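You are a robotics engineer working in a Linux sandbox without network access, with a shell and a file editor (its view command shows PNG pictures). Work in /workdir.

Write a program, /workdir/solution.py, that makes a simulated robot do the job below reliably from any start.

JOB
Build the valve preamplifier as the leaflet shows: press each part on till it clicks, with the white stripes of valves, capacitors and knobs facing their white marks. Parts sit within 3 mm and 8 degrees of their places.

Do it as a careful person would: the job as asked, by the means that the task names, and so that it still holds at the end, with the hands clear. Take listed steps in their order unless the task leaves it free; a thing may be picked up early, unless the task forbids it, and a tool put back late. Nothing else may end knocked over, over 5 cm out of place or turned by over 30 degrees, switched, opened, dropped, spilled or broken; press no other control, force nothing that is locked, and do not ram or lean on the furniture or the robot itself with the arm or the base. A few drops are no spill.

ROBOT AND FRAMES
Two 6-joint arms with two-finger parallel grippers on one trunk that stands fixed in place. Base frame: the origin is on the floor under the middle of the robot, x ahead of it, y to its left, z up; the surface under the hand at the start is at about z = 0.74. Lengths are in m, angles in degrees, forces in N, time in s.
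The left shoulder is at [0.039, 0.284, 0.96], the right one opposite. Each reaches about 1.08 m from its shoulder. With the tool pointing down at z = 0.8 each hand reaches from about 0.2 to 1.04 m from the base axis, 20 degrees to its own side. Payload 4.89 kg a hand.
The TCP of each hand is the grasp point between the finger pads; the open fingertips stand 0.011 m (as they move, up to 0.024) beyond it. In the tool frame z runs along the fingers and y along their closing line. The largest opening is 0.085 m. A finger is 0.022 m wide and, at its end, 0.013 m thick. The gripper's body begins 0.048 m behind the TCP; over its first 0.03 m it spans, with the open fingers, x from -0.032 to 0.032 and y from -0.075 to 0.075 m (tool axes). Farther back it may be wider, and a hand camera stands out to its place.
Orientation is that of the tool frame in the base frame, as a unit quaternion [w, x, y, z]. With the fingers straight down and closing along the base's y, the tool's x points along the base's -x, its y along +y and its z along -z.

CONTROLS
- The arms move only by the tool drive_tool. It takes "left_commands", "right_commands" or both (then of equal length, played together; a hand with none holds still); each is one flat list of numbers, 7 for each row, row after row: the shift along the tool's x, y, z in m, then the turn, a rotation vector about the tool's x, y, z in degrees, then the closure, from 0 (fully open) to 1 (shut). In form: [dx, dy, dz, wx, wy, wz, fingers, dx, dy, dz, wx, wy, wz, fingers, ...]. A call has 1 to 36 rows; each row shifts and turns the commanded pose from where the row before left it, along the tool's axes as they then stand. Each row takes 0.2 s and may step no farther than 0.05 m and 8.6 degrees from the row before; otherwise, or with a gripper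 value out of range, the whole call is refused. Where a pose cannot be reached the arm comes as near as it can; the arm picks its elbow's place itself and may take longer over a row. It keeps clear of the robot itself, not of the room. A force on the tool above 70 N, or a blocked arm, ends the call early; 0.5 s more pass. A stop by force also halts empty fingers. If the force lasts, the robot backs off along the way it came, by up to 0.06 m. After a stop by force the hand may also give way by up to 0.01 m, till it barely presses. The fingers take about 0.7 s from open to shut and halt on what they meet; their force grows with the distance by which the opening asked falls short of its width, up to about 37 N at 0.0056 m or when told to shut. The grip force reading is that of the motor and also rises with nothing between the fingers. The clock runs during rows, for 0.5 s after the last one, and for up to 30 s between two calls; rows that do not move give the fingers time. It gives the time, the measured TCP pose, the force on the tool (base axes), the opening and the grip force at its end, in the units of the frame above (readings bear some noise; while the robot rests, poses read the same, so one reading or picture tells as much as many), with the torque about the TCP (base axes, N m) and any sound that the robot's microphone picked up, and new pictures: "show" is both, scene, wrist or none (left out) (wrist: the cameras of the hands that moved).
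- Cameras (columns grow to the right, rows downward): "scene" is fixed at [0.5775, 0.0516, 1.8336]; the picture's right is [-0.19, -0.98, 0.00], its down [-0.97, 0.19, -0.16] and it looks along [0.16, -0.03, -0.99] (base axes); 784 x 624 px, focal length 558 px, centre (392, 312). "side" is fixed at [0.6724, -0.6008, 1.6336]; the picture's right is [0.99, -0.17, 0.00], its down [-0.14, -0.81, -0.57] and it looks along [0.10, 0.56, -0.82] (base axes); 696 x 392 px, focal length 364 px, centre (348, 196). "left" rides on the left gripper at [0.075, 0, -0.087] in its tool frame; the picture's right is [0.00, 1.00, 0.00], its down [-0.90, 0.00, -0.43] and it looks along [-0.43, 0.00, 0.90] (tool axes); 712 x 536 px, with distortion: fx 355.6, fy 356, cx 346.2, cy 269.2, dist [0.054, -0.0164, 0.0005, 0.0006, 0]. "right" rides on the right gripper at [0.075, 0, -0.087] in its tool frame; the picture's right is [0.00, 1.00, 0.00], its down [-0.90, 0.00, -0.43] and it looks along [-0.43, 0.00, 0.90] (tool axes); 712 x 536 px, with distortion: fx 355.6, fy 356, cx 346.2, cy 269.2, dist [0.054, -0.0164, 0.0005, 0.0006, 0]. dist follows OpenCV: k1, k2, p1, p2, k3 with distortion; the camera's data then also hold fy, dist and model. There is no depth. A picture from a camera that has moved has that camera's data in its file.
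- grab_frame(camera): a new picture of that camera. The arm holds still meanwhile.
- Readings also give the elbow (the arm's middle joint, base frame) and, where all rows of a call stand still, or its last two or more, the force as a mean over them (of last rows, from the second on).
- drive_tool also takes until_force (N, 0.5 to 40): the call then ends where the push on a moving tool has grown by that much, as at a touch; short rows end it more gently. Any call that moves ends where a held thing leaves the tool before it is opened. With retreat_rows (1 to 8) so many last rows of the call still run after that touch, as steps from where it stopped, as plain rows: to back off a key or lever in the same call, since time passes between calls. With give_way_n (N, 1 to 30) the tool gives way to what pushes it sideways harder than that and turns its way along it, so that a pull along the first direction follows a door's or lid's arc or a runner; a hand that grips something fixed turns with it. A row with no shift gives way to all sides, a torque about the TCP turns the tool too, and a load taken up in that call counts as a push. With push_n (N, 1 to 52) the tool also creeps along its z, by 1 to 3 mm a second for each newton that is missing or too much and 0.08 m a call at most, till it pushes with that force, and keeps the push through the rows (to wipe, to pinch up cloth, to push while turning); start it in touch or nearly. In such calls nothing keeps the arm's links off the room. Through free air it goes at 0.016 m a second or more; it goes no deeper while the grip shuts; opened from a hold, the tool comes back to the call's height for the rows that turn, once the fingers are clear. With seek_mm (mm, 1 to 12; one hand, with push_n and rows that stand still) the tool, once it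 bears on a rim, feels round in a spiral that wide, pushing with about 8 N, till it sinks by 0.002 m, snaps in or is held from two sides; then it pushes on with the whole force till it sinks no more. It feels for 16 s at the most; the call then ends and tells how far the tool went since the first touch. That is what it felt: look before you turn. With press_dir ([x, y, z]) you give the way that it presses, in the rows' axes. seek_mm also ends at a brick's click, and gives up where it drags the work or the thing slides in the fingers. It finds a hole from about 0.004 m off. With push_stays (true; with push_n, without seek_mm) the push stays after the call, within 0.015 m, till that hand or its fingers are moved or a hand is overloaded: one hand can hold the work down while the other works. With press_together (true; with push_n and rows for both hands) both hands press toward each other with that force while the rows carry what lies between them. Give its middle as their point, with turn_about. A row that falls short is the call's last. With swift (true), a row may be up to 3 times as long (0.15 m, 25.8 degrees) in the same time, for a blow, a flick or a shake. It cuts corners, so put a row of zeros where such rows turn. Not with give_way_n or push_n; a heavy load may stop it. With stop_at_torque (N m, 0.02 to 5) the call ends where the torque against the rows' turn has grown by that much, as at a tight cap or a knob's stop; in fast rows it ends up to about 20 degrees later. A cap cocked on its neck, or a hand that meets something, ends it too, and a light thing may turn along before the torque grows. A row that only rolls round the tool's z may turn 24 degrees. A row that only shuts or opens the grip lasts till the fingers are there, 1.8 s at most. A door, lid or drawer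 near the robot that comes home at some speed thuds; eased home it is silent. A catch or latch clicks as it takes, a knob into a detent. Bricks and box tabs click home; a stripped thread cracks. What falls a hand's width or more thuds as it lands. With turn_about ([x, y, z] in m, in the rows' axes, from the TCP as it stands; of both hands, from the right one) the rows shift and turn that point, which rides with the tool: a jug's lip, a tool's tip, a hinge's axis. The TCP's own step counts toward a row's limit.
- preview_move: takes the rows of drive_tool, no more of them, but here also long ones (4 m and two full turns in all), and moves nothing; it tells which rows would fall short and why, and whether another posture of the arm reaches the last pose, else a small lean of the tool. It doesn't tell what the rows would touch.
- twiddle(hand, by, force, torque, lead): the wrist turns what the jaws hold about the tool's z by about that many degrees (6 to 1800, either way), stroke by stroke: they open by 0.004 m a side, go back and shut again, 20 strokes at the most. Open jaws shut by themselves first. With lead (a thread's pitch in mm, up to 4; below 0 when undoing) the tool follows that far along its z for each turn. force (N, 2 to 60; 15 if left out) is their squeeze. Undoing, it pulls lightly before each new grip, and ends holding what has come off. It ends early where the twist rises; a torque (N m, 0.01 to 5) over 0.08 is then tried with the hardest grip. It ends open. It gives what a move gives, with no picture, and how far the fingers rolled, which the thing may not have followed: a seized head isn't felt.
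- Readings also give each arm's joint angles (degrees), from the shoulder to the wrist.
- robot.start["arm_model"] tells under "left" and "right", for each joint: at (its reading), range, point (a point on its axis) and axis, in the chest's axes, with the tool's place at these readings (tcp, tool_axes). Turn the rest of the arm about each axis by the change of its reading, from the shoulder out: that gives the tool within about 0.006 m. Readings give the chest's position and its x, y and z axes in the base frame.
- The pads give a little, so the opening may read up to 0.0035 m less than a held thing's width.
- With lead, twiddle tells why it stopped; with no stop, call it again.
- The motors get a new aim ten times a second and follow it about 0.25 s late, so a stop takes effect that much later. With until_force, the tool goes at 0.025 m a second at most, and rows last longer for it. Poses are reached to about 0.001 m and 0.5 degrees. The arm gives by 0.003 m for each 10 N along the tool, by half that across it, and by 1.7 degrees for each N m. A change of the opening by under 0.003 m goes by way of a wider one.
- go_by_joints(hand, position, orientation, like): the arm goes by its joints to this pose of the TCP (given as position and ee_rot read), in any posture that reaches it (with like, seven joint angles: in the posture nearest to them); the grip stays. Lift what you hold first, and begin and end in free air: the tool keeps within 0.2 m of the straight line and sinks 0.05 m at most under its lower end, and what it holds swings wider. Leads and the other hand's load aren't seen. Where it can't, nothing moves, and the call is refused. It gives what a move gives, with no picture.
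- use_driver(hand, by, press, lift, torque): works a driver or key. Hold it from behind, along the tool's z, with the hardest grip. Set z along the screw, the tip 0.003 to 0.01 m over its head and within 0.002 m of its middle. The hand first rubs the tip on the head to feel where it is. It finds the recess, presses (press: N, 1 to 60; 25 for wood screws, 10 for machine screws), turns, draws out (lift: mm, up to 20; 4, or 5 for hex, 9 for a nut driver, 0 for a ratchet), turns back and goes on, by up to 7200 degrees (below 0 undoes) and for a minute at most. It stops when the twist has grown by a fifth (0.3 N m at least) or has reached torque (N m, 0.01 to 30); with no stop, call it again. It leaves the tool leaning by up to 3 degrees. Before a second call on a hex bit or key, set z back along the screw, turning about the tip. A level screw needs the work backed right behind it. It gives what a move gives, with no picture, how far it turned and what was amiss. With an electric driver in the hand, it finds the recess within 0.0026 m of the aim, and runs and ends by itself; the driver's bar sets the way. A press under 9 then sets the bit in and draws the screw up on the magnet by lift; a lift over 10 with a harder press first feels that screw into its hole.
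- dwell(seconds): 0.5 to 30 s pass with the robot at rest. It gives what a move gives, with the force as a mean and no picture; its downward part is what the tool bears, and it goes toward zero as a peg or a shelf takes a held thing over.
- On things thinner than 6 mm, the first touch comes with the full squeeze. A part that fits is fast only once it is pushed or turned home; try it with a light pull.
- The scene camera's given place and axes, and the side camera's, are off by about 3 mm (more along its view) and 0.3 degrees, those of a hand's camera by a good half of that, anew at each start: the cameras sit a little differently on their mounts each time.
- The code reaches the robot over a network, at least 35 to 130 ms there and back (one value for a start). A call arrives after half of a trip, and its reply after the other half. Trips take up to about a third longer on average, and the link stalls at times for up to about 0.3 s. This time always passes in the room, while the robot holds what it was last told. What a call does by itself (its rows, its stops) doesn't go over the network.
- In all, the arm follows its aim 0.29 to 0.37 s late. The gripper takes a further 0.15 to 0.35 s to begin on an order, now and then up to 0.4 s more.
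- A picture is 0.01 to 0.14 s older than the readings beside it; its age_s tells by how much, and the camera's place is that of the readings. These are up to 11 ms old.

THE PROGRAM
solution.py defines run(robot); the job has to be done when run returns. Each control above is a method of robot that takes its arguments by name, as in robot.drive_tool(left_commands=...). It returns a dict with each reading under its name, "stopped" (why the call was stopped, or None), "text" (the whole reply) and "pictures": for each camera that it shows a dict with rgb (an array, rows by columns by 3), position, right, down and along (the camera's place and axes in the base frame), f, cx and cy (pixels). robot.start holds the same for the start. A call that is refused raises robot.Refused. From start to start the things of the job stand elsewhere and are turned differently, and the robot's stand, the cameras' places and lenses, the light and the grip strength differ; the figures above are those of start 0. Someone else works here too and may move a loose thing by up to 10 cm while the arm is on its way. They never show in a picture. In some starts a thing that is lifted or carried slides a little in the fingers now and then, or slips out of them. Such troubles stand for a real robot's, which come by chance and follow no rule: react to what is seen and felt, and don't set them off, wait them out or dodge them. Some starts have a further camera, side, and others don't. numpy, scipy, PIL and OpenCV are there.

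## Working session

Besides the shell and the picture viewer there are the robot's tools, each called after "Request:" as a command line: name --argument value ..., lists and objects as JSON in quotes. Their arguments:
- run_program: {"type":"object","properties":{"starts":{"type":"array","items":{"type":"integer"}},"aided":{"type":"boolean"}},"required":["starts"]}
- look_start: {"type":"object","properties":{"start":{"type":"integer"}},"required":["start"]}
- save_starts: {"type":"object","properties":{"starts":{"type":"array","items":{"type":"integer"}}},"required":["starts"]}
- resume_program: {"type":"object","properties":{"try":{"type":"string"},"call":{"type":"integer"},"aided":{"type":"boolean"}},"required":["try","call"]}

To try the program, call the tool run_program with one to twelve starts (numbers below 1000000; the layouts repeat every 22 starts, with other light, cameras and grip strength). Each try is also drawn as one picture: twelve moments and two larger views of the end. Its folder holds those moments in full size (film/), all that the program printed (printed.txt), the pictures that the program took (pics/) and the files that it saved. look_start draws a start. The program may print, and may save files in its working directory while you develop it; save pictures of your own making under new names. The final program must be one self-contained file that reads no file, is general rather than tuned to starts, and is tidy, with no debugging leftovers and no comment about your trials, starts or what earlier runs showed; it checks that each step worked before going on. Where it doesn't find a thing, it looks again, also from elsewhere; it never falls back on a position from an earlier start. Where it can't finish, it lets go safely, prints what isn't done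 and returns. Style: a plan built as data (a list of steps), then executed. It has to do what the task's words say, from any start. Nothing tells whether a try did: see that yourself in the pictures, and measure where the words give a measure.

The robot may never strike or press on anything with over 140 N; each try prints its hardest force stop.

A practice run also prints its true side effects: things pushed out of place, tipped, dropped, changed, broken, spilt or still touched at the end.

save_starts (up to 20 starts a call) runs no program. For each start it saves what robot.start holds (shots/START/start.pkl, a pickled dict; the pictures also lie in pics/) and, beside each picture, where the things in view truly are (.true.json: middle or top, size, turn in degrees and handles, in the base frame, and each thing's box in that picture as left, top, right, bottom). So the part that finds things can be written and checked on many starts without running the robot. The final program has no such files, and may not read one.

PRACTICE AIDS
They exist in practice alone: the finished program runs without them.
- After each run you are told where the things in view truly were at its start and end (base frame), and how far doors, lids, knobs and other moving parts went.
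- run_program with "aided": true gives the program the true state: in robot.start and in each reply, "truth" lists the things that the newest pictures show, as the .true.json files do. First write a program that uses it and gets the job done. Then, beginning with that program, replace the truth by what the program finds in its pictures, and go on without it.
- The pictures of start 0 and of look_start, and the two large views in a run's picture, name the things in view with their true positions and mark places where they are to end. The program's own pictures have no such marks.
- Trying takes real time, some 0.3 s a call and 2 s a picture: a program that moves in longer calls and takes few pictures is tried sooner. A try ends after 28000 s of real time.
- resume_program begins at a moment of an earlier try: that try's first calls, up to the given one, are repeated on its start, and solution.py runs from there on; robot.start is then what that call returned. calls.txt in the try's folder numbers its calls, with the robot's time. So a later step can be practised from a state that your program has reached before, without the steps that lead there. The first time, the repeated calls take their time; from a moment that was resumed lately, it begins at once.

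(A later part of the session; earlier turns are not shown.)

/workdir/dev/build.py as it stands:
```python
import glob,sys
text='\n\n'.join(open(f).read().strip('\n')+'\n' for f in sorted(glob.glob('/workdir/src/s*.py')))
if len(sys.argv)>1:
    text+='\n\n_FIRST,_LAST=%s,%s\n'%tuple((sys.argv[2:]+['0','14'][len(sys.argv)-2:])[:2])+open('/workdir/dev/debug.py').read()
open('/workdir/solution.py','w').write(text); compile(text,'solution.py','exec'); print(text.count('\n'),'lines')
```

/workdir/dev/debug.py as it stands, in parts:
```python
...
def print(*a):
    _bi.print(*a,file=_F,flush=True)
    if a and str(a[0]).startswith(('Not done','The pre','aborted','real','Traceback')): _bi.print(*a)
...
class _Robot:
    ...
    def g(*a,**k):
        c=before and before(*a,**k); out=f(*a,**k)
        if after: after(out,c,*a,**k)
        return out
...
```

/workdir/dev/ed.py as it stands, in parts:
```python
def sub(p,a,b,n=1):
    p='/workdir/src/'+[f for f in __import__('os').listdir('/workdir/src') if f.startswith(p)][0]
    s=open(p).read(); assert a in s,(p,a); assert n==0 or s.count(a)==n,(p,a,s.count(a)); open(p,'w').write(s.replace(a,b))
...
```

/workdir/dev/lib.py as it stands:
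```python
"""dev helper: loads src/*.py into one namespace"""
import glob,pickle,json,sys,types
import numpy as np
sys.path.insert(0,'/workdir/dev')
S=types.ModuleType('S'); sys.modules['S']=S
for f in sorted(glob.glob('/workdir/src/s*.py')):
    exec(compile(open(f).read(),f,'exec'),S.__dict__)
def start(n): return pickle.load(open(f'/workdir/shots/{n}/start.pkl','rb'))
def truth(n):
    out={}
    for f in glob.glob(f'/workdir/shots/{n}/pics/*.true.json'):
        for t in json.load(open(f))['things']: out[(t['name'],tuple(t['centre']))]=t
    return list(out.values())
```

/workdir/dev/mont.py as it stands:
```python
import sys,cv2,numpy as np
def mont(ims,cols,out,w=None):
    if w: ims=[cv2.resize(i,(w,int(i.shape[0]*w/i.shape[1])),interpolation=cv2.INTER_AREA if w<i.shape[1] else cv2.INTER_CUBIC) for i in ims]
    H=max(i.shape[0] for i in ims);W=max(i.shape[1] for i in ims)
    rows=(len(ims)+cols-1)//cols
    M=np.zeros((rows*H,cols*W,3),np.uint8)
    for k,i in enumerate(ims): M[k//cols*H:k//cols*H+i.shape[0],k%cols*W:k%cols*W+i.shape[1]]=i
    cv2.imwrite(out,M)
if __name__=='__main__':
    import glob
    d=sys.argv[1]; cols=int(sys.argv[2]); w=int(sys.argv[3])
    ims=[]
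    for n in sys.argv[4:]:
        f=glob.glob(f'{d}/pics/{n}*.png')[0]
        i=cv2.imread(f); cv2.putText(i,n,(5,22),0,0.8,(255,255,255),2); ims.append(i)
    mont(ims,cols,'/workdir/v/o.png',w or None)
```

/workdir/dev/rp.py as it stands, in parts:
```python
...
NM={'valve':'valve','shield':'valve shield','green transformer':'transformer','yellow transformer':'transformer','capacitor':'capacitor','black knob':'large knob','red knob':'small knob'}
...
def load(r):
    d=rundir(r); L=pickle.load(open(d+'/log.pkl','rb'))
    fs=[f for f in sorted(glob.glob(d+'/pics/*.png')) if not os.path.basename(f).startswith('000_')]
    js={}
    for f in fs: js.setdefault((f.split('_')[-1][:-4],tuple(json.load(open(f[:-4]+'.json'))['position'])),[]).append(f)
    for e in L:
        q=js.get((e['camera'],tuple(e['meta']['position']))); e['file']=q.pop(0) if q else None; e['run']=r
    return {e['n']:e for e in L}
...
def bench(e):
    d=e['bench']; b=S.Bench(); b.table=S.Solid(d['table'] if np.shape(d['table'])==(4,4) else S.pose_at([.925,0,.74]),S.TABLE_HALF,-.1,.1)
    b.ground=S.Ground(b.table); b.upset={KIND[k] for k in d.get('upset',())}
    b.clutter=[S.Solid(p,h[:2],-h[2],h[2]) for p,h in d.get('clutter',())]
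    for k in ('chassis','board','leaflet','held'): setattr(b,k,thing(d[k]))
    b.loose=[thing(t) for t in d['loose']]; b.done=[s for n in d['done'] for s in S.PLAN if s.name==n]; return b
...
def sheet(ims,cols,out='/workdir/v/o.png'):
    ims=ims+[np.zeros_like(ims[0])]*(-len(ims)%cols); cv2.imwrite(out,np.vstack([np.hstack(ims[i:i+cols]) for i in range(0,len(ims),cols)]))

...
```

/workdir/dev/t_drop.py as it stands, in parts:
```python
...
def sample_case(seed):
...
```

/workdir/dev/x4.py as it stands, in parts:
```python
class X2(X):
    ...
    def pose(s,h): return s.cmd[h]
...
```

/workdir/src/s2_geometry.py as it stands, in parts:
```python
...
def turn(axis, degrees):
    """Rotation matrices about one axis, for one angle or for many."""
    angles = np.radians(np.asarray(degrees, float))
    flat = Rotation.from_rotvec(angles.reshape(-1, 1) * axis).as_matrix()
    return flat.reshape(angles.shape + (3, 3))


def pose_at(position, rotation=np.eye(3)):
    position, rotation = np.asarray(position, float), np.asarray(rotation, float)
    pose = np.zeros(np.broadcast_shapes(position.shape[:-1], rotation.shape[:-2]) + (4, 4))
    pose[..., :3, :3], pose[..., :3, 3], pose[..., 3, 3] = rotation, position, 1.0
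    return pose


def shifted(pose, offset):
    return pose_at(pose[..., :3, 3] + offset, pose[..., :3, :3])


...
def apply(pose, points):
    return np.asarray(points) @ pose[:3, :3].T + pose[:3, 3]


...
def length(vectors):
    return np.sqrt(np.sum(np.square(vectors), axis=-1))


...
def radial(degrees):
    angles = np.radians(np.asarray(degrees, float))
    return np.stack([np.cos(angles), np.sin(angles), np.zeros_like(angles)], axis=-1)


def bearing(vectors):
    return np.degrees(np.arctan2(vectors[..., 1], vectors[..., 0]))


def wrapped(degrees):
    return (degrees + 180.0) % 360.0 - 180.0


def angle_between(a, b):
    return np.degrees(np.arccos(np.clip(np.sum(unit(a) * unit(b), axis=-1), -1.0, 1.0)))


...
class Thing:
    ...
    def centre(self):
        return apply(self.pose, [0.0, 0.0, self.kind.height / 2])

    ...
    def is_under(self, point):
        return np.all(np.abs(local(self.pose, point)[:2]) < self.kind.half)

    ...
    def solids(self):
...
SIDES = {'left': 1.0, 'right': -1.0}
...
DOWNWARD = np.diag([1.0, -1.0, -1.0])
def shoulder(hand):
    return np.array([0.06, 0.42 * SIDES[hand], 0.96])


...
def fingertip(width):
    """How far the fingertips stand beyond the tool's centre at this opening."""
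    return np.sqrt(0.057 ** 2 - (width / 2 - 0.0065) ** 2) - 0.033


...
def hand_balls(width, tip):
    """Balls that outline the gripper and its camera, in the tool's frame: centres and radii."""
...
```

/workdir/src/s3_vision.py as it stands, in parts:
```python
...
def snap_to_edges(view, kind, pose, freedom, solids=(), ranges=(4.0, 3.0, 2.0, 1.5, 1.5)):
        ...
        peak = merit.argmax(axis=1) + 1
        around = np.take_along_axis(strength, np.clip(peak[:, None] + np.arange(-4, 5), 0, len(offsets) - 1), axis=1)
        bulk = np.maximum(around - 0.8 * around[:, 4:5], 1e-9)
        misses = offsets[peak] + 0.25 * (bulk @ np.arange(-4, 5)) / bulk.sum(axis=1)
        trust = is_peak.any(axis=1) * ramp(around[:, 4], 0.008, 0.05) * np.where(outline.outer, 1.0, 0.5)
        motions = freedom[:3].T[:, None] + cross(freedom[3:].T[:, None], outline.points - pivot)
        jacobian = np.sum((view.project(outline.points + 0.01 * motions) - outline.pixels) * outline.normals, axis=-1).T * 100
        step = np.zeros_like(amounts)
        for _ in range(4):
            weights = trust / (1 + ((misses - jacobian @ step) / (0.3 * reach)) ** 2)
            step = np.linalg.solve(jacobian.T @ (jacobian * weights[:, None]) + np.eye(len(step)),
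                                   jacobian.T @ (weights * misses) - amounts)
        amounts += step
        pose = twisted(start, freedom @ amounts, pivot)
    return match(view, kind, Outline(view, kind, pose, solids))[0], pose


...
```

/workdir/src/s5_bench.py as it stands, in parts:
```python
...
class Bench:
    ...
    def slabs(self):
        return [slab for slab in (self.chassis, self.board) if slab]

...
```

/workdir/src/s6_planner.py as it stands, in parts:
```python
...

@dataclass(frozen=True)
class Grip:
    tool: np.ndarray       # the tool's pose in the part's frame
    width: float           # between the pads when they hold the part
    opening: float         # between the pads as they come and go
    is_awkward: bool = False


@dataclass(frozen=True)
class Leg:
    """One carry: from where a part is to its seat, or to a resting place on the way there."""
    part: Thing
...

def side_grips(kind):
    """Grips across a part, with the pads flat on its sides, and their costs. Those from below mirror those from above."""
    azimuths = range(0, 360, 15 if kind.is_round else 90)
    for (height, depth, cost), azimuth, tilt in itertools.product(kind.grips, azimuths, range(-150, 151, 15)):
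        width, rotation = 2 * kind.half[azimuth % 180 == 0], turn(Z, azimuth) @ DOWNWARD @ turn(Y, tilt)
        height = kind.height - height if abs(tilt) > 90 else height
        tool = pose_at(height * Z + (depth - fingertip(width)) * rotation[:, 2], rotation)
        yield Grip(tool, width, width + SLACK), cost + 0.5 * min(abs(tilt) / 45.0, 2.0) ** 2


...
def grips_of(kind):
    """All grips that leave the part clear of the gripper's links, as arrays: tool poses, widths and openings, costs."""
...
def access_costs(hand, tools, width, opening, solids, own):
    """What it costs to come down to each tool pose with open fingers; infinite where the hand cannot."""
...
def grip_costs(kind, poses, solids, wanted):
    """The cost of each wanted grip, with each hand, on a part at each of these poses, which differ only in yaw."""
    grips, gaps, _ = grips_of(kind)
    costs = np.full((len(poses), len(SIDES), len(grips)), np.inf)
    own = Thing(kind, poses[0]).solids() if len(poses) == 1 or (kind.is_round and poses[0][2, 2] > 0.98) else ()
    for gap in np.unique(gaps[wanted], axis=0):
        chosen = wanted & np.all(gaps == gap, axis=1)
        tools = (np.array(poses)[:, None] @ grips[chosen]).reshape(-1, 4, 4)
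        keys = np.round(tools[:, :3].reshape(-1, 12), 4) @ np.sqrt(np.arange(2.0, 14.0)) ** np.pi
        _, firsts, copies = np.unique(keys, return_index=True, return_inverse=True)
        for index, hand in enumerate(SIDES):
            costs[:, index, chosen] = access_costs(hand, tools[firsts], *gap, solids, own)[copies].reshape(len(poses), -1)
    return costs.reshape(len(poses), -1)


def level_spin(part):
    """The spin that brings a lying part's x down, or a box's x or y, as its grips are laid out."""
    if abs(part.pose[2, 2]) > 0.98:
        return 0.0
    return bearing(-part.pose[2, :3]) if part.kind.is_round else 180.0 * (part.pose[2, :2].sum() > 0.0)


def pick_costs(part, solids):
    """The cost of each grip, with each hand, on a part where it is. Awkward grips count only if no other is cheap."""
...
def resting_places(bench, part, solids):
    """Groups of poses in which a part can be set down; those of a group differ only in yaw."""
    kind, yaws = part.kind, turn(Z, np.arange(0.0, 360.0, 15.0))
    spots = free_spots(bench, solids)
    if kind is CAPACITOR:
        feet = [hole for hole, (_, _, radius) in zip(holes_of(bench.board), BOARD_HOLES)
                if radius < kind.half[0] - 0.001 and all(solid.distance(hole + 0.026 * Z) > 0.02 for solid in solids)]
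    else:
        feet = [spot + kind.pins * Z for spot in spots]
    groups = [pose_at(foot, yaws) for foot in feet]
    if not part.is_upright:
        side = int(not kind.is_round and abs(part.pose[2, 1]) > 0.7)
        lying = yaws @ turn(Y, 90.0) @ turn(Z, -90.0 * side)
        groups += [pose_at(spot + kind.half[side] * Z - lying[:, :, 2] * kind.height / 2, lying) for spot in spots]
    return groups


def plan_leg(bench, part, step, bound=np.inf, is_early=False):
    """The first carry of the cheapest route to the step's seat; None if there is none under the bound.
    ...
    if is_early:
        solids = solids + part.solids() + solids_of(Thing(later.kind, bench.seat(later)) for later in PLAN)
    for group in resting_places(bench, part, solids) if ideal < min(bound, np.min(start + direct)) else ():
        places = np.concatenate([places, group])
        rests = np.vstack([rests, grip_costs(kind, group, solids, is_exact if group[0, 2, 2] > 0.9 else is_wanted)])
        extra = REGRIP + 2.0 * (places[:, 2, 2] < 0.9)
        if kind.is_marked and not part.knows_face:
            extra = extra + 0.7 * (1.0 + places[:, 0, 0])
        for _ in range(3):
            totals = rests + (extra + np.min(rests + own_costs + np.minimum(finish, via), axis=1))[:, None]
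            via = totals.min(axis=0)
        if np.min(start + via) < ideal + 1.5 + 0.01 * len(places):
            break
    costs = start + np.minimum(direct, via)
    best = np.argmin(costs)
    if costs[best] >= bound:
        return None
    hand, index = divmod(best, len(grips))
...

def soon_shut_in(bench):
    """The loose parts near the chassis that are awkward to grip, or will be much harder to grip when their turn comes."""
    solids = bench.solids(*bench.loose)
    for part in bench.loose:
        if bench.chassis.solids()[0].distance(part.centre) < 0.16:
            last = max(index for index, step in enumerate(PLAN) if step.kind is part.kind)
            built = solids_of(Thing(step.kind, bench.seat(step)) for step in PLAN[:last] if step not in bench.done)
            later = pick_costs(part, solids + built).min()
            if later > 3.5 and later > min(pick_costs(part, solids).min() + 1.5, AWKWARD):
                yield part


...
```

View /workdir/v/o.png

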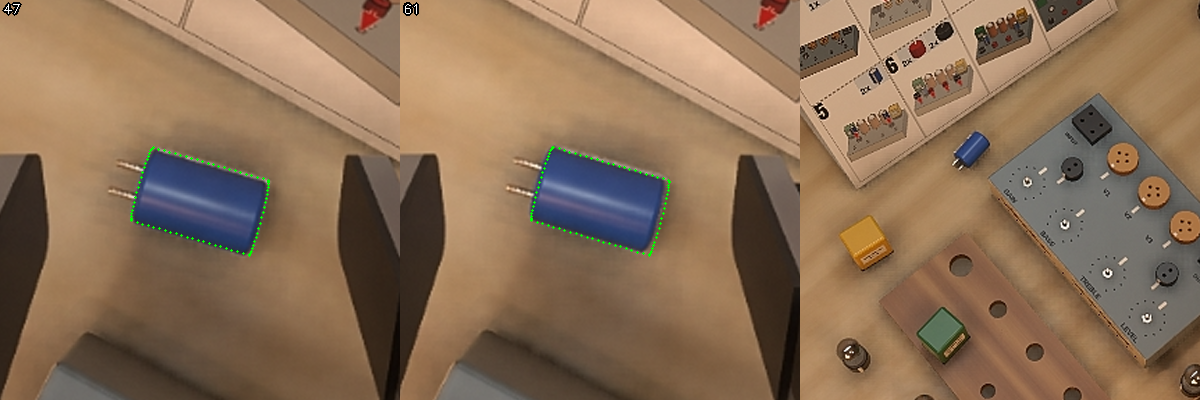

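```bash
cd /workdir; for s in runs/01[23]_start*; do awk -v n=$(basename $s) '/ cost /{ if(p) print n, p, "| ok"; p=""; if($NF>9) p=$0; next} /Setback/{ if(p) print n, p, "|", $0; p=""}' $s/log.txt; done | sed 's/  */ /g' | cut -c1-190; cat dev/t_drop.py; cat dev/t_plan.py; ls shots | tr '\n' ' '
```

```text
012_start57 39 129 valve V2: capacitor[1.03, -0.023, 0.749]L right tilt 81 h 23 w 42 to [0.664, -0.475, 0.753]L cost 20.9 | ok
012_start70 308 846 right capacitor: capacitor[0.707, 0.206, 0.777]L left tilt 135 h 4 w 26 to [0.662, 0.44, 0.753]L cost 15.9 | ok
012_start72 273 742 right capacitor: capacitor[0.721, 0.028, 0.747]L right tilt 90 h 5 w 26 to [0.742, -0.275, 0.753]L cost 15.9 | ok
012_start75 304 833 right capacitor: capacitor[1.014, 0.151, 0.753]L left tilt 90 h 15 w 53 to [0.808, 0.32, 0.753]L cost 19.2 | ok
012_start78 220 602 right capacitor: capacitor[0.677, 0.026, 0.753]L right tilt 90 h 30 w 26 to [0.777, -0.51, 0.753]L cost 11.3 | ok
012_start80 223 582 left capacitor: capacitor[0.938, 0.162, 0.753]L left tilt 82 h 23 w 26 to [0.808, 0.42, 0.753]L cost 19.8 | Setback: the fingers did not close on the capacitor
012_start81 229 632 right capacitor: capacitor[0.929, 0.437, 0.753]L left tilt 90 h 30 w 26 to [0.669, -0.164, 0.753]L cost 13.5 | ok
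012_start84 240 686 right capacitor: capacitor[0.968, 0.323, 0.753]L left tilt 105 h 19 w 26 to [0.751, 0.306, 0.753]L cost 11.8 | ok
012_start86 45 132 valve V2: capacitor[0.967, 0.175, 0.753]L left tilt 89 h 16 w 53 to [0.701, -0.055, 0.753]L cost 19.7 | ok
013_start101 45 131 valve V2: capacitor[1.03, -0.023, 0.753]L right tilt 81 h 23 w 42 to [0.667, -0.48, 0.753]L cost 20.5 | Setback: the fingers did not close on the capacitor
013_start101 58 197 valve V2: capacitor[1.029, -0.024, 0.753]L right tilt 81 h 23 w 42 to [0.667, -0.48, 0.753]L cost 20.6 | Setback: the fingers did not close on the capacitor
013_start104 41 118 valve V2: capacitor[0.968, -0.068, 0.753]L right tilt 88 h 16 w 53 to [0.672, -0.563, 0.753]L cost 16.5 | ok
013_start107 45 135 valve V2: capacitor[0.917, -0.012, 0.753]L right tilt 86 h 16 w 53 to [0.693, -0.545, 0.753]L cost 18.6 | ok
013_start107 47 165 valve V2: capacitor[0.917, -0.011, 0.753]L right tilt 84 h 16 w 53 to [0.868, -0.57, 0.753]L cost 18.3 | ok
013_start89 285 759 right capacitor: capacitor[0.679, 0.144, 0.753]L right tilt 120 h 9 w 26 to [0.726, -0.285, 0.753]L cost 12.7 | ok
013_start90 96 309 shield V2: capacitor[0.813, 0.199, 0.753]L left tilt 90 h 16 w 53 to [0.706, 0.486, 0.753]L cost 19.5 | ok
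013_start98 232 680 right capacitor: capacitor[0.763, 0.411, 0.753]L left tilt 90 h 21 w 26 to [0.701, -0.175, 0.753]L cost 16.0 | ok
"""plans for parts that have fallen near their places"""
from rp import *
import sys,collections
def benches():
    if os.path.exists('/tmp/benches.pkl'): return pickle.load(open('/tmp/benches.pkl','rb'))
    out=[]
    for run in sorted(glob.glob('/workdir/runs/012_*')):
        key=(12,int(run.split('start')[-1])); L=load(key); n=min(n for n,e in L.items() if e['by'][1]=='pick'); b=bench(L[n]); g=b.ground
        for m in L:
            if m<=n: g.enter(view(L[m],L),b.solids())
        out.append((key,dict(bench=L[n]['bench']),g.is_bare))
    pickle.dump(out,open('/tmp/benches.pkl','wb')); return out
B=benches()
def sample_case(seed):
    r=np.random.default_rng(seed); key,e,bare=B[r.integers(len(B))]; b=bench(e); b.ground.is_bare=bare
    i=r.integers(14); step=S.PLAN[i]; k=step.kind
    for s in S.PLAN[:i]:
        ps=b.loose_of(s.kind)
        if ps: b.loose.remove(ps[r.integers(len(ps))]); b.done.append(s)
    ps=b.loose_of(k)
    if not ps: return None
    p=ps[r.integers(len(ps))]; c0=p.centre
    st=r.choice(['lying','lying','lying','down','up'] if k not in S.KNOBS else ['lying','down','down','up'])
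    if (st=='down' and k is S.VALVE) or (st=='up' and k is S.CAPACITOR): st='lying'
    for _ in range(50):
        yaw=S.turn(S.Z,r.uniform(0,360)); c=c0[:2]+r.normal(0,.03,2); roll=r.integers(4)
        if st=='lying': R=yaw@S.turn(S.Y,90)@S.turn(S.Z,r.uniform(0,360) if k.is_round else 90*roll); z=k.half[roll%2]
        elif st=='down': R=yaw@S.DOWNWARD; z=k.height/2
        else: R=yaw; z=k.height/2+k.pins
        p.pose=S.pose_at(np.r_[c,S.TABLE+z]-R[:,2]*k.height/2,R); sk=np.vstack([s.skin(.01) for s in p.solids()])
        if min(s.distance(sk).min() for s in b.solids(p))>.001 and b.table.distance(p.centre)<-.005: break
    else: return None
    p.knows_top=True; p.knows_face=st=='up'
    return key,b,p,step,st
def follow(b,p,step,most=8):
    for n in range(most):
        try: leg=S.choose_leg(b,[p],step)
        except S.Setback: return None
        if leg.is_last: return n+1
        q=leg.part; q.pose=leg.goal; q.knows_top=True; q.knows_face=q.knows_face or q.is_upright
if __name__=='__main__':
    seeds=range(int(sys.argv[1]),int(sys.argv[2])) if len(sys.argv)==3 else map(int,sys.argv[2:]); tot=collections.Counter(); bad=[]
    for seed in seeds:
        c=sample_case(seed)
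        if not c: continue
        key,b,p,step,st=c; c0=p.centre; ax=p.pose[:3,2]; gap=min(s.distance(np.vstack([s.skin(.01) for s in p.solids()])).min() for s in b.solids(*b.loose))
        ok=np.isfinite(S.pick_costs(p,b.solids(*b.loose)).min()); n=follow(b,p,step) if ok else None; tot[n]+=1
        if n is None: bad.append(seed); print(seed,p.kind.name,st,c0[:2].round(2),'axis %.0f'%(S.bearing(ax)%180),'gap %.0f'%(1000*gap),'route' if ok else 'grip',flush=True)
    print(dict(tot),*bad)
from t_parts import *
import os
def true_bench(n):
    f=f'/tmp/bench{n}.pkl'
    if os.path.exists(f): d=pickle.load(open(f,'rb'))
    else:
        v=scene_view(start(n)); b=S.Bench(); b.find_furnishings(v); b.observe(v)
        d=dict(c=b.chassis.pose,b=b.board.pose,l=b.leaflet.pose,p=[(t.kind.name,t.pose) for t in b.loose]); pickle.dump(d,open(f,'wb'))
    b=S.Bench(); b.overview=scene_view(start(n)); b.table=S.find_table(b.overview); b.leaflet=S.Thing(S.LEAFLET,d['l']); T=both(n)
    c=[t for t in T if t['name']=='preamp chassis'][0]
    b.chassis=S.Thing(S.CHASSIS,S.pose_at([*c['centre'][:2],.74],S.turn(S.Z,c['yaw']))); off=b.chassis.pose[:3,3]-d['c'][:3,3]
    bo=[t for t in T if t['name']=='valve board']
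    b.board=S.Thing(S.BOARD,S.pose_at([*bo[0]['centre'][:2],.74],S.turn(S.Z,bo[0]['yaw']+90)) if bo else S.shifted(d['b'],off))
    b.ground=S.Ground(b.table); b.ground.enter(b.overview,b.solids()); b.clutter=b.ground.clutter()
    tr=[t for t in T if t['name']=='transformer']
    for t in T:
        ks=[k for k in S.KINDS if NAME[k]==t['name']]
        if not ks: continue
        k=ks[0]
        if len(ks)>1:
            seen=[(np.hypot(*(p[:2,3]-t['centre'][:2])),nm) for nm,p in d['p'] if 'transformer' in nm]
            dd,nm=min(seen); k=[q for q in ks if (q.name==nm)==(dd<.03)][0]
        R=S.turn(S.Z,t['yaw']+(90 if 'knob' in k.name else -90))
        if t['tilt']>20: R=R@S.turn(S.Y,t['tilt'])@S.turn(S.Z,90)
        th=S.Thing(k,S.pose_at(np.array(t['centre'])-R[:,2]*(k.height-k.pins)/2,R),.2,knows_top=True,knows_face=True)
        if abs(t['tilt']-90)<3: th.pose[2,3]=.74+k.half[0]
        b.loose.append(th)
    return b
def desc(leg):
    g=leg.grip.tool; tilt=S.angle_between(g[:3,2],-S.Z)
    return '%s%s%s'%(leg.hand[0],round(tilt) if abs(g[2,1])<.05 else 'E' if abs(g[2,1])>.8 else 'S%d'%np.degrees(np.arcsin(g[2,1])),'' if leg.is_last else ('u' if leg.goal[2,2]>.9 else 'L'))
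if __name__=='__main__':
  for n in map(int,sys.argv[1:]):
    b=true_bench(n); out=[]; t0=time.time(); legs=0
    for step in S.PLAN:
        o=[]; cand=[p for p in b.loose if p.kind is step.kind]
        for i in range(7):
            leg=S.best_leg(b,cand,step)
            movers=[q for p in cand for q in S.in_the_way_of(b,p)] if not leg else (q for q in S.soon_shut_in(b) if q is not leg.part) if leg.is_last else []
            e=next(filter(None,(S.early_leg(b,q) for q in movers)),None)
            if e:
                o.append('[%s %s %.1f]'%(e.part.kind.name[:5],desc(e),S.pick_costs(e.part,b.solids(e.part)).min())); e.part.pose=e.goal; legs+=1; continue
            if not leg:
                o.append('FAIL(%s)'%(' '.join('start %s'%p.centre.round(2) if not np.isfinite(S.pick_costs(p,b.solids(p)).min()) else 'seat' if not np.isfinite(S.grip_costs(p.kind,[b.seat(step)],b.solids(p),S.grips_of(p.kind)[2]<5).min()) else 'route' for p in cand))); break
            legs+=1
            o.append(desc(leg)+('*%d'%leg.cost if len(o)==0 and leg.cost>11 else '')); cand=[leg.part]
            if leg.is_last: break
            leg.part.pose=leg.goal
        if cand: b.loose.remove(cand[0])
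        b.done.append(step); out.append('>'.join(o))
    print(n,legs,' '.join(x for x in out if len(x)>3),round(time.time()-t0),flush=True)
0 1 10 11 12 13 14 15 16 17 18 19 2 20 21 22 23 24 25 26 27 28 29 3 30 31 32 33 34 35 36 37 38 39 4 5 6 7 8 9 
```

```bash
cd /workdir; python3 dev/build.py debug >/dev/null; dev/dv <<'E'
from t_drop import *
for seed in (9,61,67,74,84,104,120,163,241):
    key,b,p,step,st=sample_case(seed); sol=b.solids(p)
    start=S.pick_costs(p,sol); G,gaps,own=S.grips_of(p.kind); ok=np.nonzero(np.isfinite(start))[0]
    tl=sorted({int(round(S.angle_between(G[i%len(G)][:3,2],-S.Z))) for i in ok})
    print(seed,p.kind.name,st,p.centre.round(2),'pick tilts',tl,'spin',S.level_spin(p),'leg',S.plan_leg(b,p,step) is not None)
    groups=S.resting_places(b,p,sol); ly=[g for g in groups if g[0,2,2]<.9]
    r=S.grip_costs(p.kind,ly[0],sol,own<5); okl=np.nonzero(np.isfinite(r.min(axis=0)))[0]
    print('   lying tilts',sorted({int(round(S.angle_between(G[i%len(G)][:3,2],-S.Z))) for i in okl}),'common',len(set(ok)&set(okl)),'azimuth of picks',sorted({int(round(S.bearing(G[i%len(G)][:3,1])))%180 for i in ok}))
E
```

```text
9 black knob down [ 0.74 -0.31  0.75] pick tilts [120, 135, 150] spin 0.0 leg False
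   lying tilts [30, 45, 60, 75, 90, 105, 120, 135, 150] common 0 azimuth of picks [0, 15, 30, 45, 90, 105, 120, 135, 150, 165]
61 shield down [ 0.88 -0.57  0.77] pick tilts [120, 135, 150] spin 0.0 leg False
   lying tilts [30, 45, 60, 75, 90, 105, 120, 135, 150] common 0 azimuth of picks [0, 15, 30, 45, 60, 75, 90, 105, 120, 135, 150, 165]
67 shield down [ 0.97 -0.4   0.77] pick tilts [120, 135, 150] spin 0.0 leg False
   lying tilts [30, 45, 60, 75, 90, 105, 120, 135, 150] common 0 azimuth of picks [0, 15, 30, 45, 60, 75, 90, 105, 120, 135, 150, 165]
74 black knob down [ 0.65 -0.19  0.75] pick tilts [120, 135, 150] spin 0.0 leg False
   lying tilts [30, 45, 60, 75, 90, 105, 120, 135, 150] common 0 azimuth of picks [0, 15, 30, 45, 60, 75, 90, 105, 120, 135, 150, 165]
84 red knob down [ 0.78 -0.18  0.75] pick tilts [120, 135, 150] spin 0.0 leg False
   lying tilts [30, 45, 60, 75, 90, 105, 120, 135, 150] common 0 azimuth of picks [0, 15, 30, 45, 60, 75, 90, 105, 120, 135, 150, 165]
104 red knob down [ 0.92 -0.25  0.75] pick tilts [120, 135, 150] spin 0.0 leg False
   lying tilts [30, 45, 60, 75, 90, 105, 120, 135, 150] common 0 azimuth of picks [0, 15, 30, 45, 60, 75, 90, 105, 120, 135, 150, 165]
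120 red knob down [ 0.68 -0.16  0.75] pick tilts [120, 135, 150] spin 0.0 leg False
   lying tilts [30, 45, 60, 75, 90, 105, 120, 135, 150] common 0 azimuth of picks [0, 15, 30, 45, 60, 75, 90, 105, 120, 135, 150, 165]
163 red knob down [ 0.78 -0.43  0.75] pick tilts [120, 135, 150] spin 0.0 leg False
   lying tilts [30, 45, 60, 75, 90, 105, 120, 135, 150] common 0 azimuth of picks [0, 15, 30, 45, 60, 75, 90, 105, 120, 135, 150, 165]
241 shield down [ 0.9  -0.52  0.77] pick tilts [105, 120, 135, 150] spin 0.0 leg False
   lying tilts [30, 45, 60, 75, 90, 105, 120, 135, 150] common 0 azimuth of picks [0, 15, 30, 45, 60, 75, 90, 105, 120, 135, 150, 165]
```

```bash
cd /workdir; dev/dv <<'E'
from t_drop import *
for seed in (9,61,84):
    key,b,p,step,st=sample_case(seed); sol=b.solids(p)
    start=S.pick_costs(p,sol); G,gaps,own=S.grips_of(p.kind); N=len(G); ok=np.nonzero(np.isfinite(start))[0]
    d=lambda i:(i//N,int(round(S.bearing(G[i%N][:3,1]))),int(round(np.degrees(np.arctan2(G[i%N][0,2],-G[i%N][2,2])))),int(1000*G[i%N][2,3]))
    print(seed,p.kind.name,'picks',[d(i) for i in ok if abs(G[i%N][1,1])>.99])
    groups=S.resting_places(b,p,sol); ly=[g for g in groups if g[0,2,2]<.9]
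    for g in ly[:3]:
        r=S.grip_costs(p.kind,g,sol,own<5); okl=np.nonzero(np.isfinite(r.min(axis=0)))[0]
        print('   ',g[0,:3,3].round(2),len(set(ok)&set(okl)),[d(i) for i in okl if abs(G[i%N][1,1])>.99 and abs(d(i)[2])>100][:14])
E
```

```text
9 black knob picks [(np.int64(1), -90, -150, -9), (np.int64(1), -90, -135, -7), (np.int64(1), 90, -135, -7), (np.int64(1), 90, -150, -9), (np.int64(1), -90, -150, -11), (np.int64(1), -90, -135, -7), (np.int64(1), 90, -135, -7), (np.int64(1), 90, -150, -11)]
    [ 0.68 -0.36  0.76] 0 [(np.int64(0), -90, 120, -1), (np.int64(0), -90, 135, -3), (np.int64(0), 90, 135, -3), (np.int64(0), 90, 120, -1), (np.int64(0), -90, 120, -4), (np.int64(0), -90, 135, -7), (np.int64(0), 90, 135, -7), (np.int64(0), 90, 120, -4), (np.int64(0), -90, 120, -3), (np.int64(0), -90, 135, -7), (np.int64(0), 90, 135, -7), (np.int64(0), 90, 120, -3), (np.int64(1), -90, 105, 2), (np.int64(1), -90, 120, -1)]
    [0.68 0.37 0.76] 0 [(np.int64(0), -90, 105, 2), (np.int64(0), -90, 120, -1), (np.int64(0), -90, 135, -3), (np.int64(0), -90, 150, -6), (np.int64(0), 90, 135, -3), (np.int64(0), 90, 120, -1), (np.int64(0), 90, 105, 2), (np.int64(0), -90, 105, 0), (np.int64(0), -90, 120, -4), (np.int64(0), -90, 135, -7), (np.int64(0), -90, 150, -9), (np.int64(0), 90, 135, -7), (np.int64(0), 90, 120, -4), (np.int64(0), 90, 105, 0)]
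    [ 0.68 -0.56  0.76] 0 [(np.int64(1), -90, 105, 2), (np.int64(1), -90, 120, -1), (np.int64(1), -90, 135, -3), (np.int64(1), -90, 150, -6), (np.int64(1), 90, 135, -3), (np.int64(1), 90, 120, -1), (np.int64(1), 90, 105, 2), (np.int64(1), -90, 105, 0), (np.int64(1), -90, 120, -4), (np.int64(1), -90, 135, -7), (np.int64(1), -90, 150, -9), (np.int64(1), 90, 135, -7), (np.int64(1), 90, 120, -4), (np.int64(1), 90, 105, 0)]
61 shield picks [(np.int64(1), 90, -120, 10), (np.int64(1), 90, -135, 8), (np.int64(1), 90, -150, 7), (np.int64(1), 90, -120, 0), (np.int64(1), 90, -135, -2), (np.int64(1), 90, -150, -5), (np.int64(1), 90, -135, 25), (np.int64(1), 90, -150, 23)]
    [0.65 0.4  0.76] 0 [(np.int64(0), -90, 105, 11), (np.int64(0), -90, 120, 10), (np.int64(0), -90, 135, 8), (np.int64(0), -90, 150, 7), (np.int64(0), 90, 135, 8), (np.int64(0), 90, 120, 10), (np.int64(0), 90, 105, 11), (np.int64(0), -90, 105, 3), (np.int64(0), -90, 120, 0), (np.int64(0), -90, 135, -2), (np.int64(0), -90, 150, -5), (np.int64(0), 90, 135, -2), (np.int64(0), 90, 120, 0), (np.int64(0), 90, 105, 3)]
    [ 0.65 -0.56  0.76] 0 [(np.int64(1), -90, 105, 11), (np.int64(1), -90, 120, 10), (np.int64(1), -90, 135, 8), (np.int64(1), -90, 150, 7), (np.int64(1), 90, 135, 8), (np.int64(1), 90, 120, 10), (np.int64(1), 90, 105, 11), (np.int64(1), -90, 105, 3), (np.int64(1), -90, 120, 0), (np.int64(1), -90, 135, -2), (np.int64(1), -90, 150, -5), (np.int64(1), 90, 135, -2), (np.int64(1), 90, 120, 0), (np.int64(1), 90, 105, 3)]
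    [ 0.65 -0.38  0.76] 0 [(np.int64(0), -90, 120, 10), (np.int64(0), -90, 135, 8), (np.int64(0), 90, 135, 8), (np.int64(0), 90, 120, 10), (np.int64(0), -90, 120, 0), (np.int64(0), -90, 135, -2), (np.int64(0), 90, 135, -2), (np.int64(0), 90, 120, 0), (np.int64(0), -90, 120, 28), (np.int64(0), -90, 135, 25), (np.int64(0), 90, 135, 25), (np.int64(0), 90, 120, 28), (np.int64(1), -90, 105, 11), (np.int64(1), -90, 120, 10)]
84 red knob picks [(np.int64(0), 90, 150, -10), (np.int64(0), 90, 150, -11), (np.int64(1), -90, -150, -10), (np.int64(1), -90, -135, -7), (np.int64(1), -90, -120, -4), (np.int64(1), 90, 150, -10), (np.int64(1), 90, -135, -7), (np.int64(1), 90, -150, -10), (np.int64(1), -90, -150, -11), (np.int64(1), -90, -135, -8), (np.int64(1), -90, -120, -3), (np.int64(1), 90, 150, -11), (np.int64(1), 90, -135, -8), (np.int64(1), 90, -150, -11)]
    [ 0.68 -0.16  0.75] 0 [(np.int64(0), -90, 105, 0), (np.int64(0), 90, 105, 0), (np.int64(0), -90, 105, 1), (np.int64(0), -90, 120, -3), (np.int64(0), -90, 135, -8), (np.int64(0), -90, 150, -11), (np.int64(0), 90, 135, -8), (np.int64(0), 90, 120, -3), (np.int64(0), 90, 105, 1), (np.int64(1), -90, 105, 0), (np.int64(1), 90, 105, 0), (np.int64(1), -90, 105, 1), (np.int64(1), -90, 120, -3), (np.int64(1), -90, 135, -8)]
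    [ 0.68 -0.45  0.75] 0 [(np.int64(0), -90, 135, -8), (np.int64(0), 90, 135, -8), (np.int64(1), -90, 105, 0), (np.int64(1), 90, 105, 0), (np.int64(1), -90, 105, 1), (np.int64(1), -90, 120, -3), (np.int64(1), -90, 135, -8), (np.int64(1), -90, 150, -11), (np.int64(1), 90, 135, -8), (np.int64(1), 90, 120, -3), (np.int64(1), 90, 105, 1)]
    [0.68 0.48 0.75] 0 [(np.int64(0), -90, 105, 0), (np.int64(0), 90, 105, 0), (np.int64(0), -90, 105, 1), (np.int64(0), -90, 120, -3), (np.int64(0), -90, 135, -8), (np.int64(0), -90, 150, -11), (np.int64(0), 90, 135, -8), (np.int64(0), 90, 120, -3), (np.int64(0), 90, 105, 1)]
```

```bash
cd /workdir; cp -r src /tmp/src_v13; cat dev/ed.py; dev/dv <<'E'
from ed import *
sub('s6','''    """The spin that brings a lying part's x down, or a box's x or y, as its grips are laid out."""
    if abs(part.pose[2, 2]) > 0.98:
        return 0.0
''','''    """The spin that suits the way in which grips are laid out: a lying part's x (or a box's y) down, an upturned one's x ahead."""
    if abs(part.pose[2, 2]) > 0.98:
        return bearing(part.pose[0, :3]) if part.kind.is_round and not part.is_upright else 0.0
''')
sub('s6','''        groups += [pose_at(spot + kind.half[side] * Z - lying[:, :, 2] * kind.height / 2, lying) for spot in spots]
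''','''        groups += [pose_at(spot + kind.half[side] * Z - lying[:, :, 2] * kind.height / 2, lying) for spot in spots]
    if part.pose[2, 2] < -0.98:
        groups += [pose_at(spot + kind.height * Z, yaws @ DOWNWARD) for spot in spots[:4]]
''')
sub('s6',"        for _ in range(3):\n            totals","        for _ in range(4):\n            totals")
sub('s6',"(kind.is_round and poses[0][2, 2] > 0.98)","(kind.is_round and abs(poses[0][2, 2]) > 0.98)")
E
python3 dev/build.py debug >/dev/null; (dev/dv dev/t_drop.py 0 220 > /tmp/d1.txt &  dev/dv dev/t_drop.py 220 440 > /tmp/d2.txt; wait); cat /tmp/d1.txt /tmp/d2.txt
```

```text
def sub(p,a,b,n=1):
    p='/workdir/src/'+[f for f in __import__('os').listdir('/workdir/src') if f.startswith(p)][0]
    s=open(p).read(); assert a in s,(p,a); assert n==0 or s.count(a)==n,(p,a,s.count(a)); open(p,'w').write(s.replace(a,b))
def block(p,start,end,new):
    p='/workdir/src/'+[f for f in __import__('os').listdir('/workdir/src') if f.startswith(p)][0]
    s=open(p).read(); i=s.index(start); j=s.index(end,i+1) if end else len(s); open(p,'w').write(s[:i]+new+s[j:])
python3.13: can't open file '/workdir/dev/dev/t_drop.py': [Errno 2] No such file or directory
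python3.13: can't open file '/workdir/dev/dev/t_drop.py': [Errno 2] No such file or directory
```

```bash
cd /workdir; time (dev/dv t_drop.py 0 220 > /tmp/d1.txt &  dev/dv t_drop.py 220 440 > /tmp/d2.txt; wait); cat /tmp/d1.txt /tmp/d2.txt
```

```text
Still running in the background as job /tmp/bash_jobs.1000/2f26ce4e7f05 (pid 7278).
```

```bash
cat /tmp/d1.txt /tmp/d2.txt; top -bn1 | head -12
```

```text
3 valve lying [ 1.03 -0.08] axis 30 gap 28 route
14 red knob down [ 0.94 -0.12] axis 0 gap 39 grip
16 yellow transformer lying [0.94 0.06] axis 44 gap 19 grip
47 red knob lying [ 0.92 -0.15] axis 115 gap 14 grip
57 capacitor lying [ 1.04 -0.06] axis 142 gap 12 grip
68 green transformer up [1.1  0.16] axis 0 gap 45 grip
87 yellow transformer down [0.93 0.22] axis 0 gap 1 grip
100 red knob down [ 1.03 -0.23] axis 0 gap 57 grip
113 valve lying [0.98 0.03] axis 61 gap 8 grip
171 valve lying [ 1.08 -0.07] axis 98 gap 3 grip
172 valve lying [ 0.68 -0.11] axis 79 gap 9 grip
224 yellow transformer lying [ 1.01 -0.16] axis 105 gap 28 grip
238 shield down [0.95 0.04] axis 0 gap 37 grip
240 capacitor lying [0.99 0.14] axis 134 gap 28 grip
252 yellow transformer lying [0.97 0.05] axis 79 gap 4 grip
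283 red knob down [ 0.95 -0.17] axis 0 gap 46 grip
285 valve lying [1.08 0.37] axis 104 gap 92 grip
304 yellow transformer lying [ 1.   -0.15] axis 76 gap 19 grip
332 valve lying [ 0.95 -0.03] axis 57 gap 28 grip
353 red knob down [ 0.94 -0.15] axis 0 gap 43 grip
365 red knob lying [ 0.92 -0.11] axis 24 gap 13 grip
369 red knob lying [ 0.99 -0.24] axis 149 gap 27 grip
373 black knob down [ 1.04 -0.05] axis 0 gap 2 grip
375 black knob down [ 1.11 -0.21] axis 0 gap 28 grip
400 valve lying [ 1.   -0.09] axis 137 gap 5 grip
411 valve lying [0.89 0.05] axis 172 gap 1 grip
412 capacitor lying [0.96 0.17] axis 113 gap 8 grip
416 valve lying [0.68 0.06] axis 88 gap 16 grip
top - 15:08:56 up  7:28,  0 users,  load average: 2.21, 2.13, 1.93
Tasks: 78 total, 3 running, 75 sleep, 0 d-sleep, 0 stopped, 0 zombie
%Cpu(s): 75.6 us, 24.4 sy,  0.0 ni,  0.0 id,  0.0 wa,  0.0 hi,  0.0 si,  0.0 st 
MiB Mem :   3987.3 total,   3325.0 free,    629.6 used,    262.3 buff/cache     
MiB Swap:      0.0 total,      0.0 free,      0.0 used.   3357.7 avail Mem 

  PID USER      PR  NI    VIRT    RES    SHR S  %CPU  %MEM     TIME+ COMMAND
 7281 agent     20   0  544524 152532  53696 R  95.7   3.7  19:22.06 python3.13
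 7282 agent     20   0  622068 228996  53528 R  95.7   5.6  19:20.12 python3.13
    1 root      10 -10   68684  14092   9904 S   0.0   0.3   2:03.72 process_a+
    2 root      20   0       0      0      0 S   0.0   0.0   0:00.01 kthreadd
    3 root      20   0       0      0      0 S   0.0   0.0   0:00.00 pool_work+
```

```bash
sleep 100; cd /workdir; tail -n2 /tmp/d1.txt /tmp/d2.txt; grep -h "knob" runs/01[23]_start*/log.txt | head -0; ls runs/013_start95; python3 - <<'E'
import json,glob
for f in glob.glob('/workdir/runs/013_start95/*.json')+glob.glob('/workdir/runs/013_start95/*.txt'): print(f)
E
grep -A4 "knob" runs/013_start95/log.txt | cut -c1-150 | head -40
```

```text
==> /tmp/d1.txt <==
171 valve lying [ 1.08 -0.07] axis 98 gap 3 grip
172 valve lying [ 0.68 -0.11] axis 79 gap 9 grip

==> /tmp/d2.txt <==
416 valve lying [0.68 0.06] axis 88 gap 16 grip
{3: 63, 1: 45, None: 17, 2: 80, 4: 9} 224 238 240 252 283 285 304 332 353 365 369 373 375 400 411 412 416
calls.txt
film
film.png
log.pkl
log.txt
pics
printed.txt
solution.py
/workdir/runs/013_start95/log.txt
/workdir/runs/013_start95/calls.txt
/workdir/runs/013_start95/printed.txt
259   700 knob BASS: red knob[0.666, -0.246, 0.75] right tilt 0 h 32 w 26 seat cost 0.4
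Setback: the fingers did not close on the red knob
268   723    state [('r', [0.666, -0.246, 0.772], [4.0, 36.0, 101.0, 137.0, 90.0, 1.0], 0.0348)]
271   728   seen -red knob[0.666, -0.247, 0.75] +red knob[0.669, -0.301, 0.75]
273   735 knob BASS: red knob[0.669, -0.301, 0.75] right tilt 0 h 32 w 26 seat cost 0.3
284   763     r   the force on the tool changed by as much as was asked snap F [1.8, 0.4, -1.4] w 0.0257
284   763    lowered -0.6 err[-1.0, -0.0, -1.0] yaw-1 tilt0/0
284   763    seated [0.1, -0.3, -0.6]
286   767 knob TREBLE: red knob[0.74, -0.235, 0.75] right tilt 0 h 32 w 26 seat cost 0.5
298   792    lowered 11.2 err[-1.0, 0.0, -1.0] yaw-1 tilt0/0
299   797     r push ok snap F [0.6, 0.5, 2.1] w 0.0255  [0.0004, 0.0011, -0.0163]
299   797    seated [0.6, -0.5, -5.3]
301   800 knob GAIN: black knob[0.86, -0.238, 0.75] right tilt 0 h 32 w 34 seat cost 0.4
312   827     r   the force on the tool changed by as much as was asked snap F [-0.2, 0.7, -1.1] w 0.0338
312   827    lowered -0.9 err[-1.0, 0.0, -1.0] yaw-0 tilt0/0
312   827    seated [0.6, -0.2, -0.9]
314   831 knob LEVEL: black knob[0.661, -0.084, 0.75] right tilt 0 h 32 w 34 seat cost 0.7
324   850    chassis [1.9, 0.7] 0.02 n 23
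329   860     r   the force on the tool changed by as much as was asked snap F [-0.4, 0.2, -1.1] w 0.034
329   860    lowered -0.7 err[-0.0, 2.0, -0.0] yaw-0 tilt0/1
329   860    seated [0.2, 0.3, -0.7]
```

```bash
cd /workdir; dev/dv <<'E'
from rp import *
import collections
R=collections.defaultdict(list)
for run in sorted(glob.glob('/workdir/runs/01[23]_*')):
    L=pickle.load(open(run+'/log.pkl','rb')); last={}
    for e in L:
        c=[t for t in e['truth'] if t['name']=='preamp chassis']
        if c: cy=c[0]['yaw']
        if not e['bench']['chassis']: continue
        P=e['bench']['chassis']['pose']
        for s in S.PLAN:
            if s.name in e['bench']['done'] and s.kind.is_marked:
                p=S.apply(P,s.seat); ts=[t for t in e['truth'] if t['name']==NM[s.kind.name] and S.length(np.array(t['centre'][:2])-p[:2])<.01]
                if ts: last.setdefault(s.name,[]).append(int(S.wrapped(ts[0]['yaw']-cy)))
    for k,v in last.items():
        R[k.split()[0] if 'cap' not in k else 'cap'].append(v[-1])
        if max(map(abs,v))>3: print(run[-12:],k,v)
for k,v in R.items(): print(k,sorted(collections.Counter(v).items()))
E
```

```text
/013_start95 knob TREBLE [6, 6, 6, 6]
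valve [(-2, 6), (-1, 13), (0, 33), (1, 19)]
cap [(-1, 1), (0, 45)]
knob [(-2, 3), (-1, 12), (0, 41), (1, 12), (6, 1)]
```

```bash
cd /workdir; dev/dv <<'E'
from ed import *
sub('s6','range(-150, 151, 15)','range(-165, 181, 15)')
sub('s6','cost + 0.5 * min(abs(tilt) / 45.0, 2.0) ** 2','cost + 0.5 * (min(abs(tilt), 180 - abs(tilt)) / 45.0) ** 2')
sub('s6','''def side_grips(kind):''','''@dataclass(frozen=True)
class Nudge:
    """A push with the shut fingers, which slides or rolls a part to where it can be gripped."""
    part: Thing
    hand: str
    tool: np.ndarray       # where the hand comes down
    way: np.ndarray        # by how much the part is to move
    cost: float


def side_grips(kind):''')
sub('s6','''def soon_shut_in(bench):''','''PUSH_TURNS = np.array([turn(Z, yaw) @ turn(Y, tilt) @ turn(Z, roll) @ DOWNWARD for yaw in range(0, 360, 15)
                       for tilt in (8, 18, 28, 38, 50) for roll in range(0, 360, 30)])
RUN_UP = 0.005        # the gap between the fingers and a part before they push it


def push_starts(part, skin, heading):
    """Poses of the shut hand just behind a part, in which the fingers do not overhang it."""
    turns = PUSH_TURNS[PUSH_TURNS[:, :, 2] @ heading > -0.25]
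    centres, radii = hand_balls(0.0, round(fingertip(0.0), 4))
    points, along = centres[radii == 0.0] @ np.swapaxes(turns, 1, 2), turns[:, :, 2]
    heights = skin[:, 2].min() + 0.004 - points[..., 2].min(axis=1)
    places = part.centre + along * ((heights - skin[:, 2].min() - 0.012) / along[:, 2])[:, None]
    places[:, 2] = heights
    points = points + places[:, None]
    lead = np.where(points[..., 2] < skin[:, 2].max() + 0.003, points @ heading, -np.inf).max(axis=1)
    return pose_at(places + ((skin @ heading).min() - RUN_UP - lead)[:, None] * heading, turns)


def plan_nudge(bench, part):
    """The push after which a part is cheapest to grip; None if none brings it within grip."""
    solids, skin = bench.solids(part), np.vstack([solid.skin(0.008) for solid in part.solids()])
    lengthwise = part.pose[:3, 2] if part.is_lying else part.pose[:3, 0]
    headings = radial(bearing(lengthwise) + np.arange(0.0, 360.0, 30.0 if part.kind.is_round and not part.is_lying else 90.0))
    least_gap, best = min(min(solid.distance(skin).min() for solid in solids) - 0.001, 0.002), None
    for heading in headings:
        tools = push_starts(part, skin, heading)
        costs = np.array([access_costs(hand, tools, 0.0, 0.0, solids, part.solids()) for hand in SIDES])
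        for distance in np.arange(0.015, 0.125, 0.015):
            moved = Thing(part.kind, shifted(part.pose, distance * heading))
            if (min(solid.distance(skin + distance * heading).min() for solid in solids) < least_gap
                    or bench.table.distance(moved.centre) > max(bench.table.distance(part.centre), -0.06)
                    or any(slab.is_under(part.centre) != slab.is_under(moved.centre) for slab in bench.slabs())):
                break
            for row, hand in zip(costs, SIDES):
                alive = np.isfinite(row)
                ends = shifted(tools[alive], (distance + RUN_UP) * heading)
                row[alive] = np.maximum(row[alive], access_costs(hand, ends, 0.0, 0.0, solids, []))
            if not np.isfinite(costs.min()):
                break
            cost = costs.min() + pick_costs(moved, solids).min() + 30.0 * distance
            if cost < (best.cost if best else np.inf):
                hand, index = np.unravel_index(costs.argmin(), costs.shape)
                best = Nudge(part, list(SIDES)[hand], tools[index], distance * heading, cost)
    return best


def soon_shut_in(bench):''')
E
python3 dev/build.py debug >/dev/null; tail -n1 /tmp/d1.txt; cat > dev/t_nudge.py <<'E'
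from t_drop import *
for seed in map(int,sys.argv[1:]):
    key,b,p,step,st=sample_case(seed); t=time.time()
    for q in list(b.loose):
        if q is not p and S.length(q.centre-p.centre)<.28: b.loose.remove(q)
    c=S.pick_costs(p,b.solids(p)).min(); n=None if np.isfinite(c) else S.plan_nudge(b,p)
    print(seed,p.kind.name,st,p.centre[:2].round(2),'grip %.1f'%c if np.isfinite(c) else n and (n.hand,n.way.round(3),'lean %.0f'%S.angle_between(n.tool[:3,2],-S.Z),round(n.cost,1)),'%.0fs'%(time.time()-t),flush=True)
E
(dev/dv t_nudge.py 14 16 47 57 68 87 100 113 171 172 224 238 240 252 > /tmp/d1.txt &  dev/dv t_nudge.py 283 285 304 332 353 365 369 373 375 400 411 412 416 > /tmp/d2.txt; wait); cat /tmp/d1.txt /tmp/d2.txt
```

```text
172 valve lying [ 0.68 -0.11] axis 79 gap 9 grip
14 red knob down [ 0.94 -0.12] ('right', array([0.01 , 0.044, 0.   ]), 'lean 38', np.float64(3.9)) 11s
16 yellow transformer lying [0.94 0.06] None 7s
47 red knob lying [ 0.92 -0.15] None 3s
57 capacitor lying [ 1.04 -0.06] None 7s
68 green transformer up [1.1  0.16] None 4s
87 yellow transformer down [0.93 0.22] grip 0.4 0s
100 red knob down [ 1.03 -0.23] ('right', array([0.006, 0.014, 0.   ]), 'lean 38', np.float64(2.8)) 4s
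113 valve lying [0.98 0.03] None 3s
171 valve lying [ 1.08 -0.07] None 0s
172 valve lying [ 0.68 -0.11] ('left', array([0.017, 0.088, 0.   ]), 'lean 50', np.float64(5.7)) 15s
224 yellow transformer lying [ 1.01 -0.16] None 4s
238 shield down [0.95 0.04] grip 1.0 4s
240 capacitor lying [0.99 0.14] None 4s
252 yellow transformer lying [0.97 0.05] None 2s
283 red knob down [ 0.95 -0.17] grip 2.4 2s
285 valve lying [1.08 0.37] ('left', array([-0.018,  0.073,  0.   ]), 'lean 50', np.float64(10.9)) 5s
304 yellow transformer lying [ 1.   -0.15] None 5s
332 valve lying [ 0.95 -0.03] ('right', array([ 0.025, -0.016,  0.   ]), 'lean 18', np.float64(5.7)) 5s
353 red knob down [ 0.94 -0.15] ('right', array([0.006, 0.014, 0.   ]), 'lean 28', np.float64(2.7)) 10s
365 red knob lying [ 0.92 -0.11] None 4s
369 red knob lying [ 0.99 -0.24] None 3s
373 black knob down [ 1.04 -0.05] ('right', array([-0.007,  0.013,  0.   ]), 'lean 50', np.float64(3.6)) 5s
375 black knob down [ 1.11 -0.21] None 1s
400 valve lying [ 1.   -0.09] None 1s
411 valve lying [0.89 0.05] None 2s
412 capacitor lying [0.96 0.17] None 8s
416 valve lying [0.68 0.06] ('right', array([-0.002, -0.075,  0.   ]), 'lean 8', np.float64(7.9)) 18s
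```

```bash
cd /workdir; cat > dev/top.py <<'E'
from rp import *
def top(b,p,size=240,half=.3,extra=(),text=''):
    im=np.full((size,size,3),255,np.uint8); c=p.centre
    px=lambda P:np.c_[size/2-(P[:,1]-c[1])/half*size/2,size/2-(P[:,0]-c[0])/half*size/2].round().astype(np.int32)
    for s in sorted(b.solids(p),key=lambda s:s.centre[2]+s.extent[2]):
        h=int(np.clip(255-(s.centre[2]+s.extent[2]-.74)*1500-20,0,255)); cv2.fillConvexPoly(im,cv2.convexHull(px(s.skin(.02))),(h,h,h))
    for s in p.solids(): cv2.fillConvexPoly(im,cv2.convexHull(px(s.skin(.01))),(0,0,255))
    for P in extra:
        for q in px(P): cv2.circle(im,tuple(q.tolist()),0,(255,0,0),-1)
    for h in S.SIDES: cv2.line(im,(size//2,size//2),tuple(px(S.shoulder(h)[None])[0].tolist()),(0,180,0),1)
    cv2.putText(im,text,(3,13),0,.45,(200,0,0),1); cv2.rectangle(im,(0,0),(size-1,size-1),(0,0,0)); return im
E
dev/dv <<'E'
from t_drop import *
from top import top
ims=[]
for seed in (16,47,57,68,113,171,224,240,252,304,365,369,375,400,411,412):
    key,b,p,step,st=sample_case(seed)
    for q in list(b.loose):
        if q is not p and S.length(q.centre-p.centre)<.28: b.loose.remove(q)
    ims.append(top(b,p,200,.2,text='%d %s'%(seed,p.centre[:2].round(2))))
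sheet(ims,6)
E
```

```text
(no output)
```

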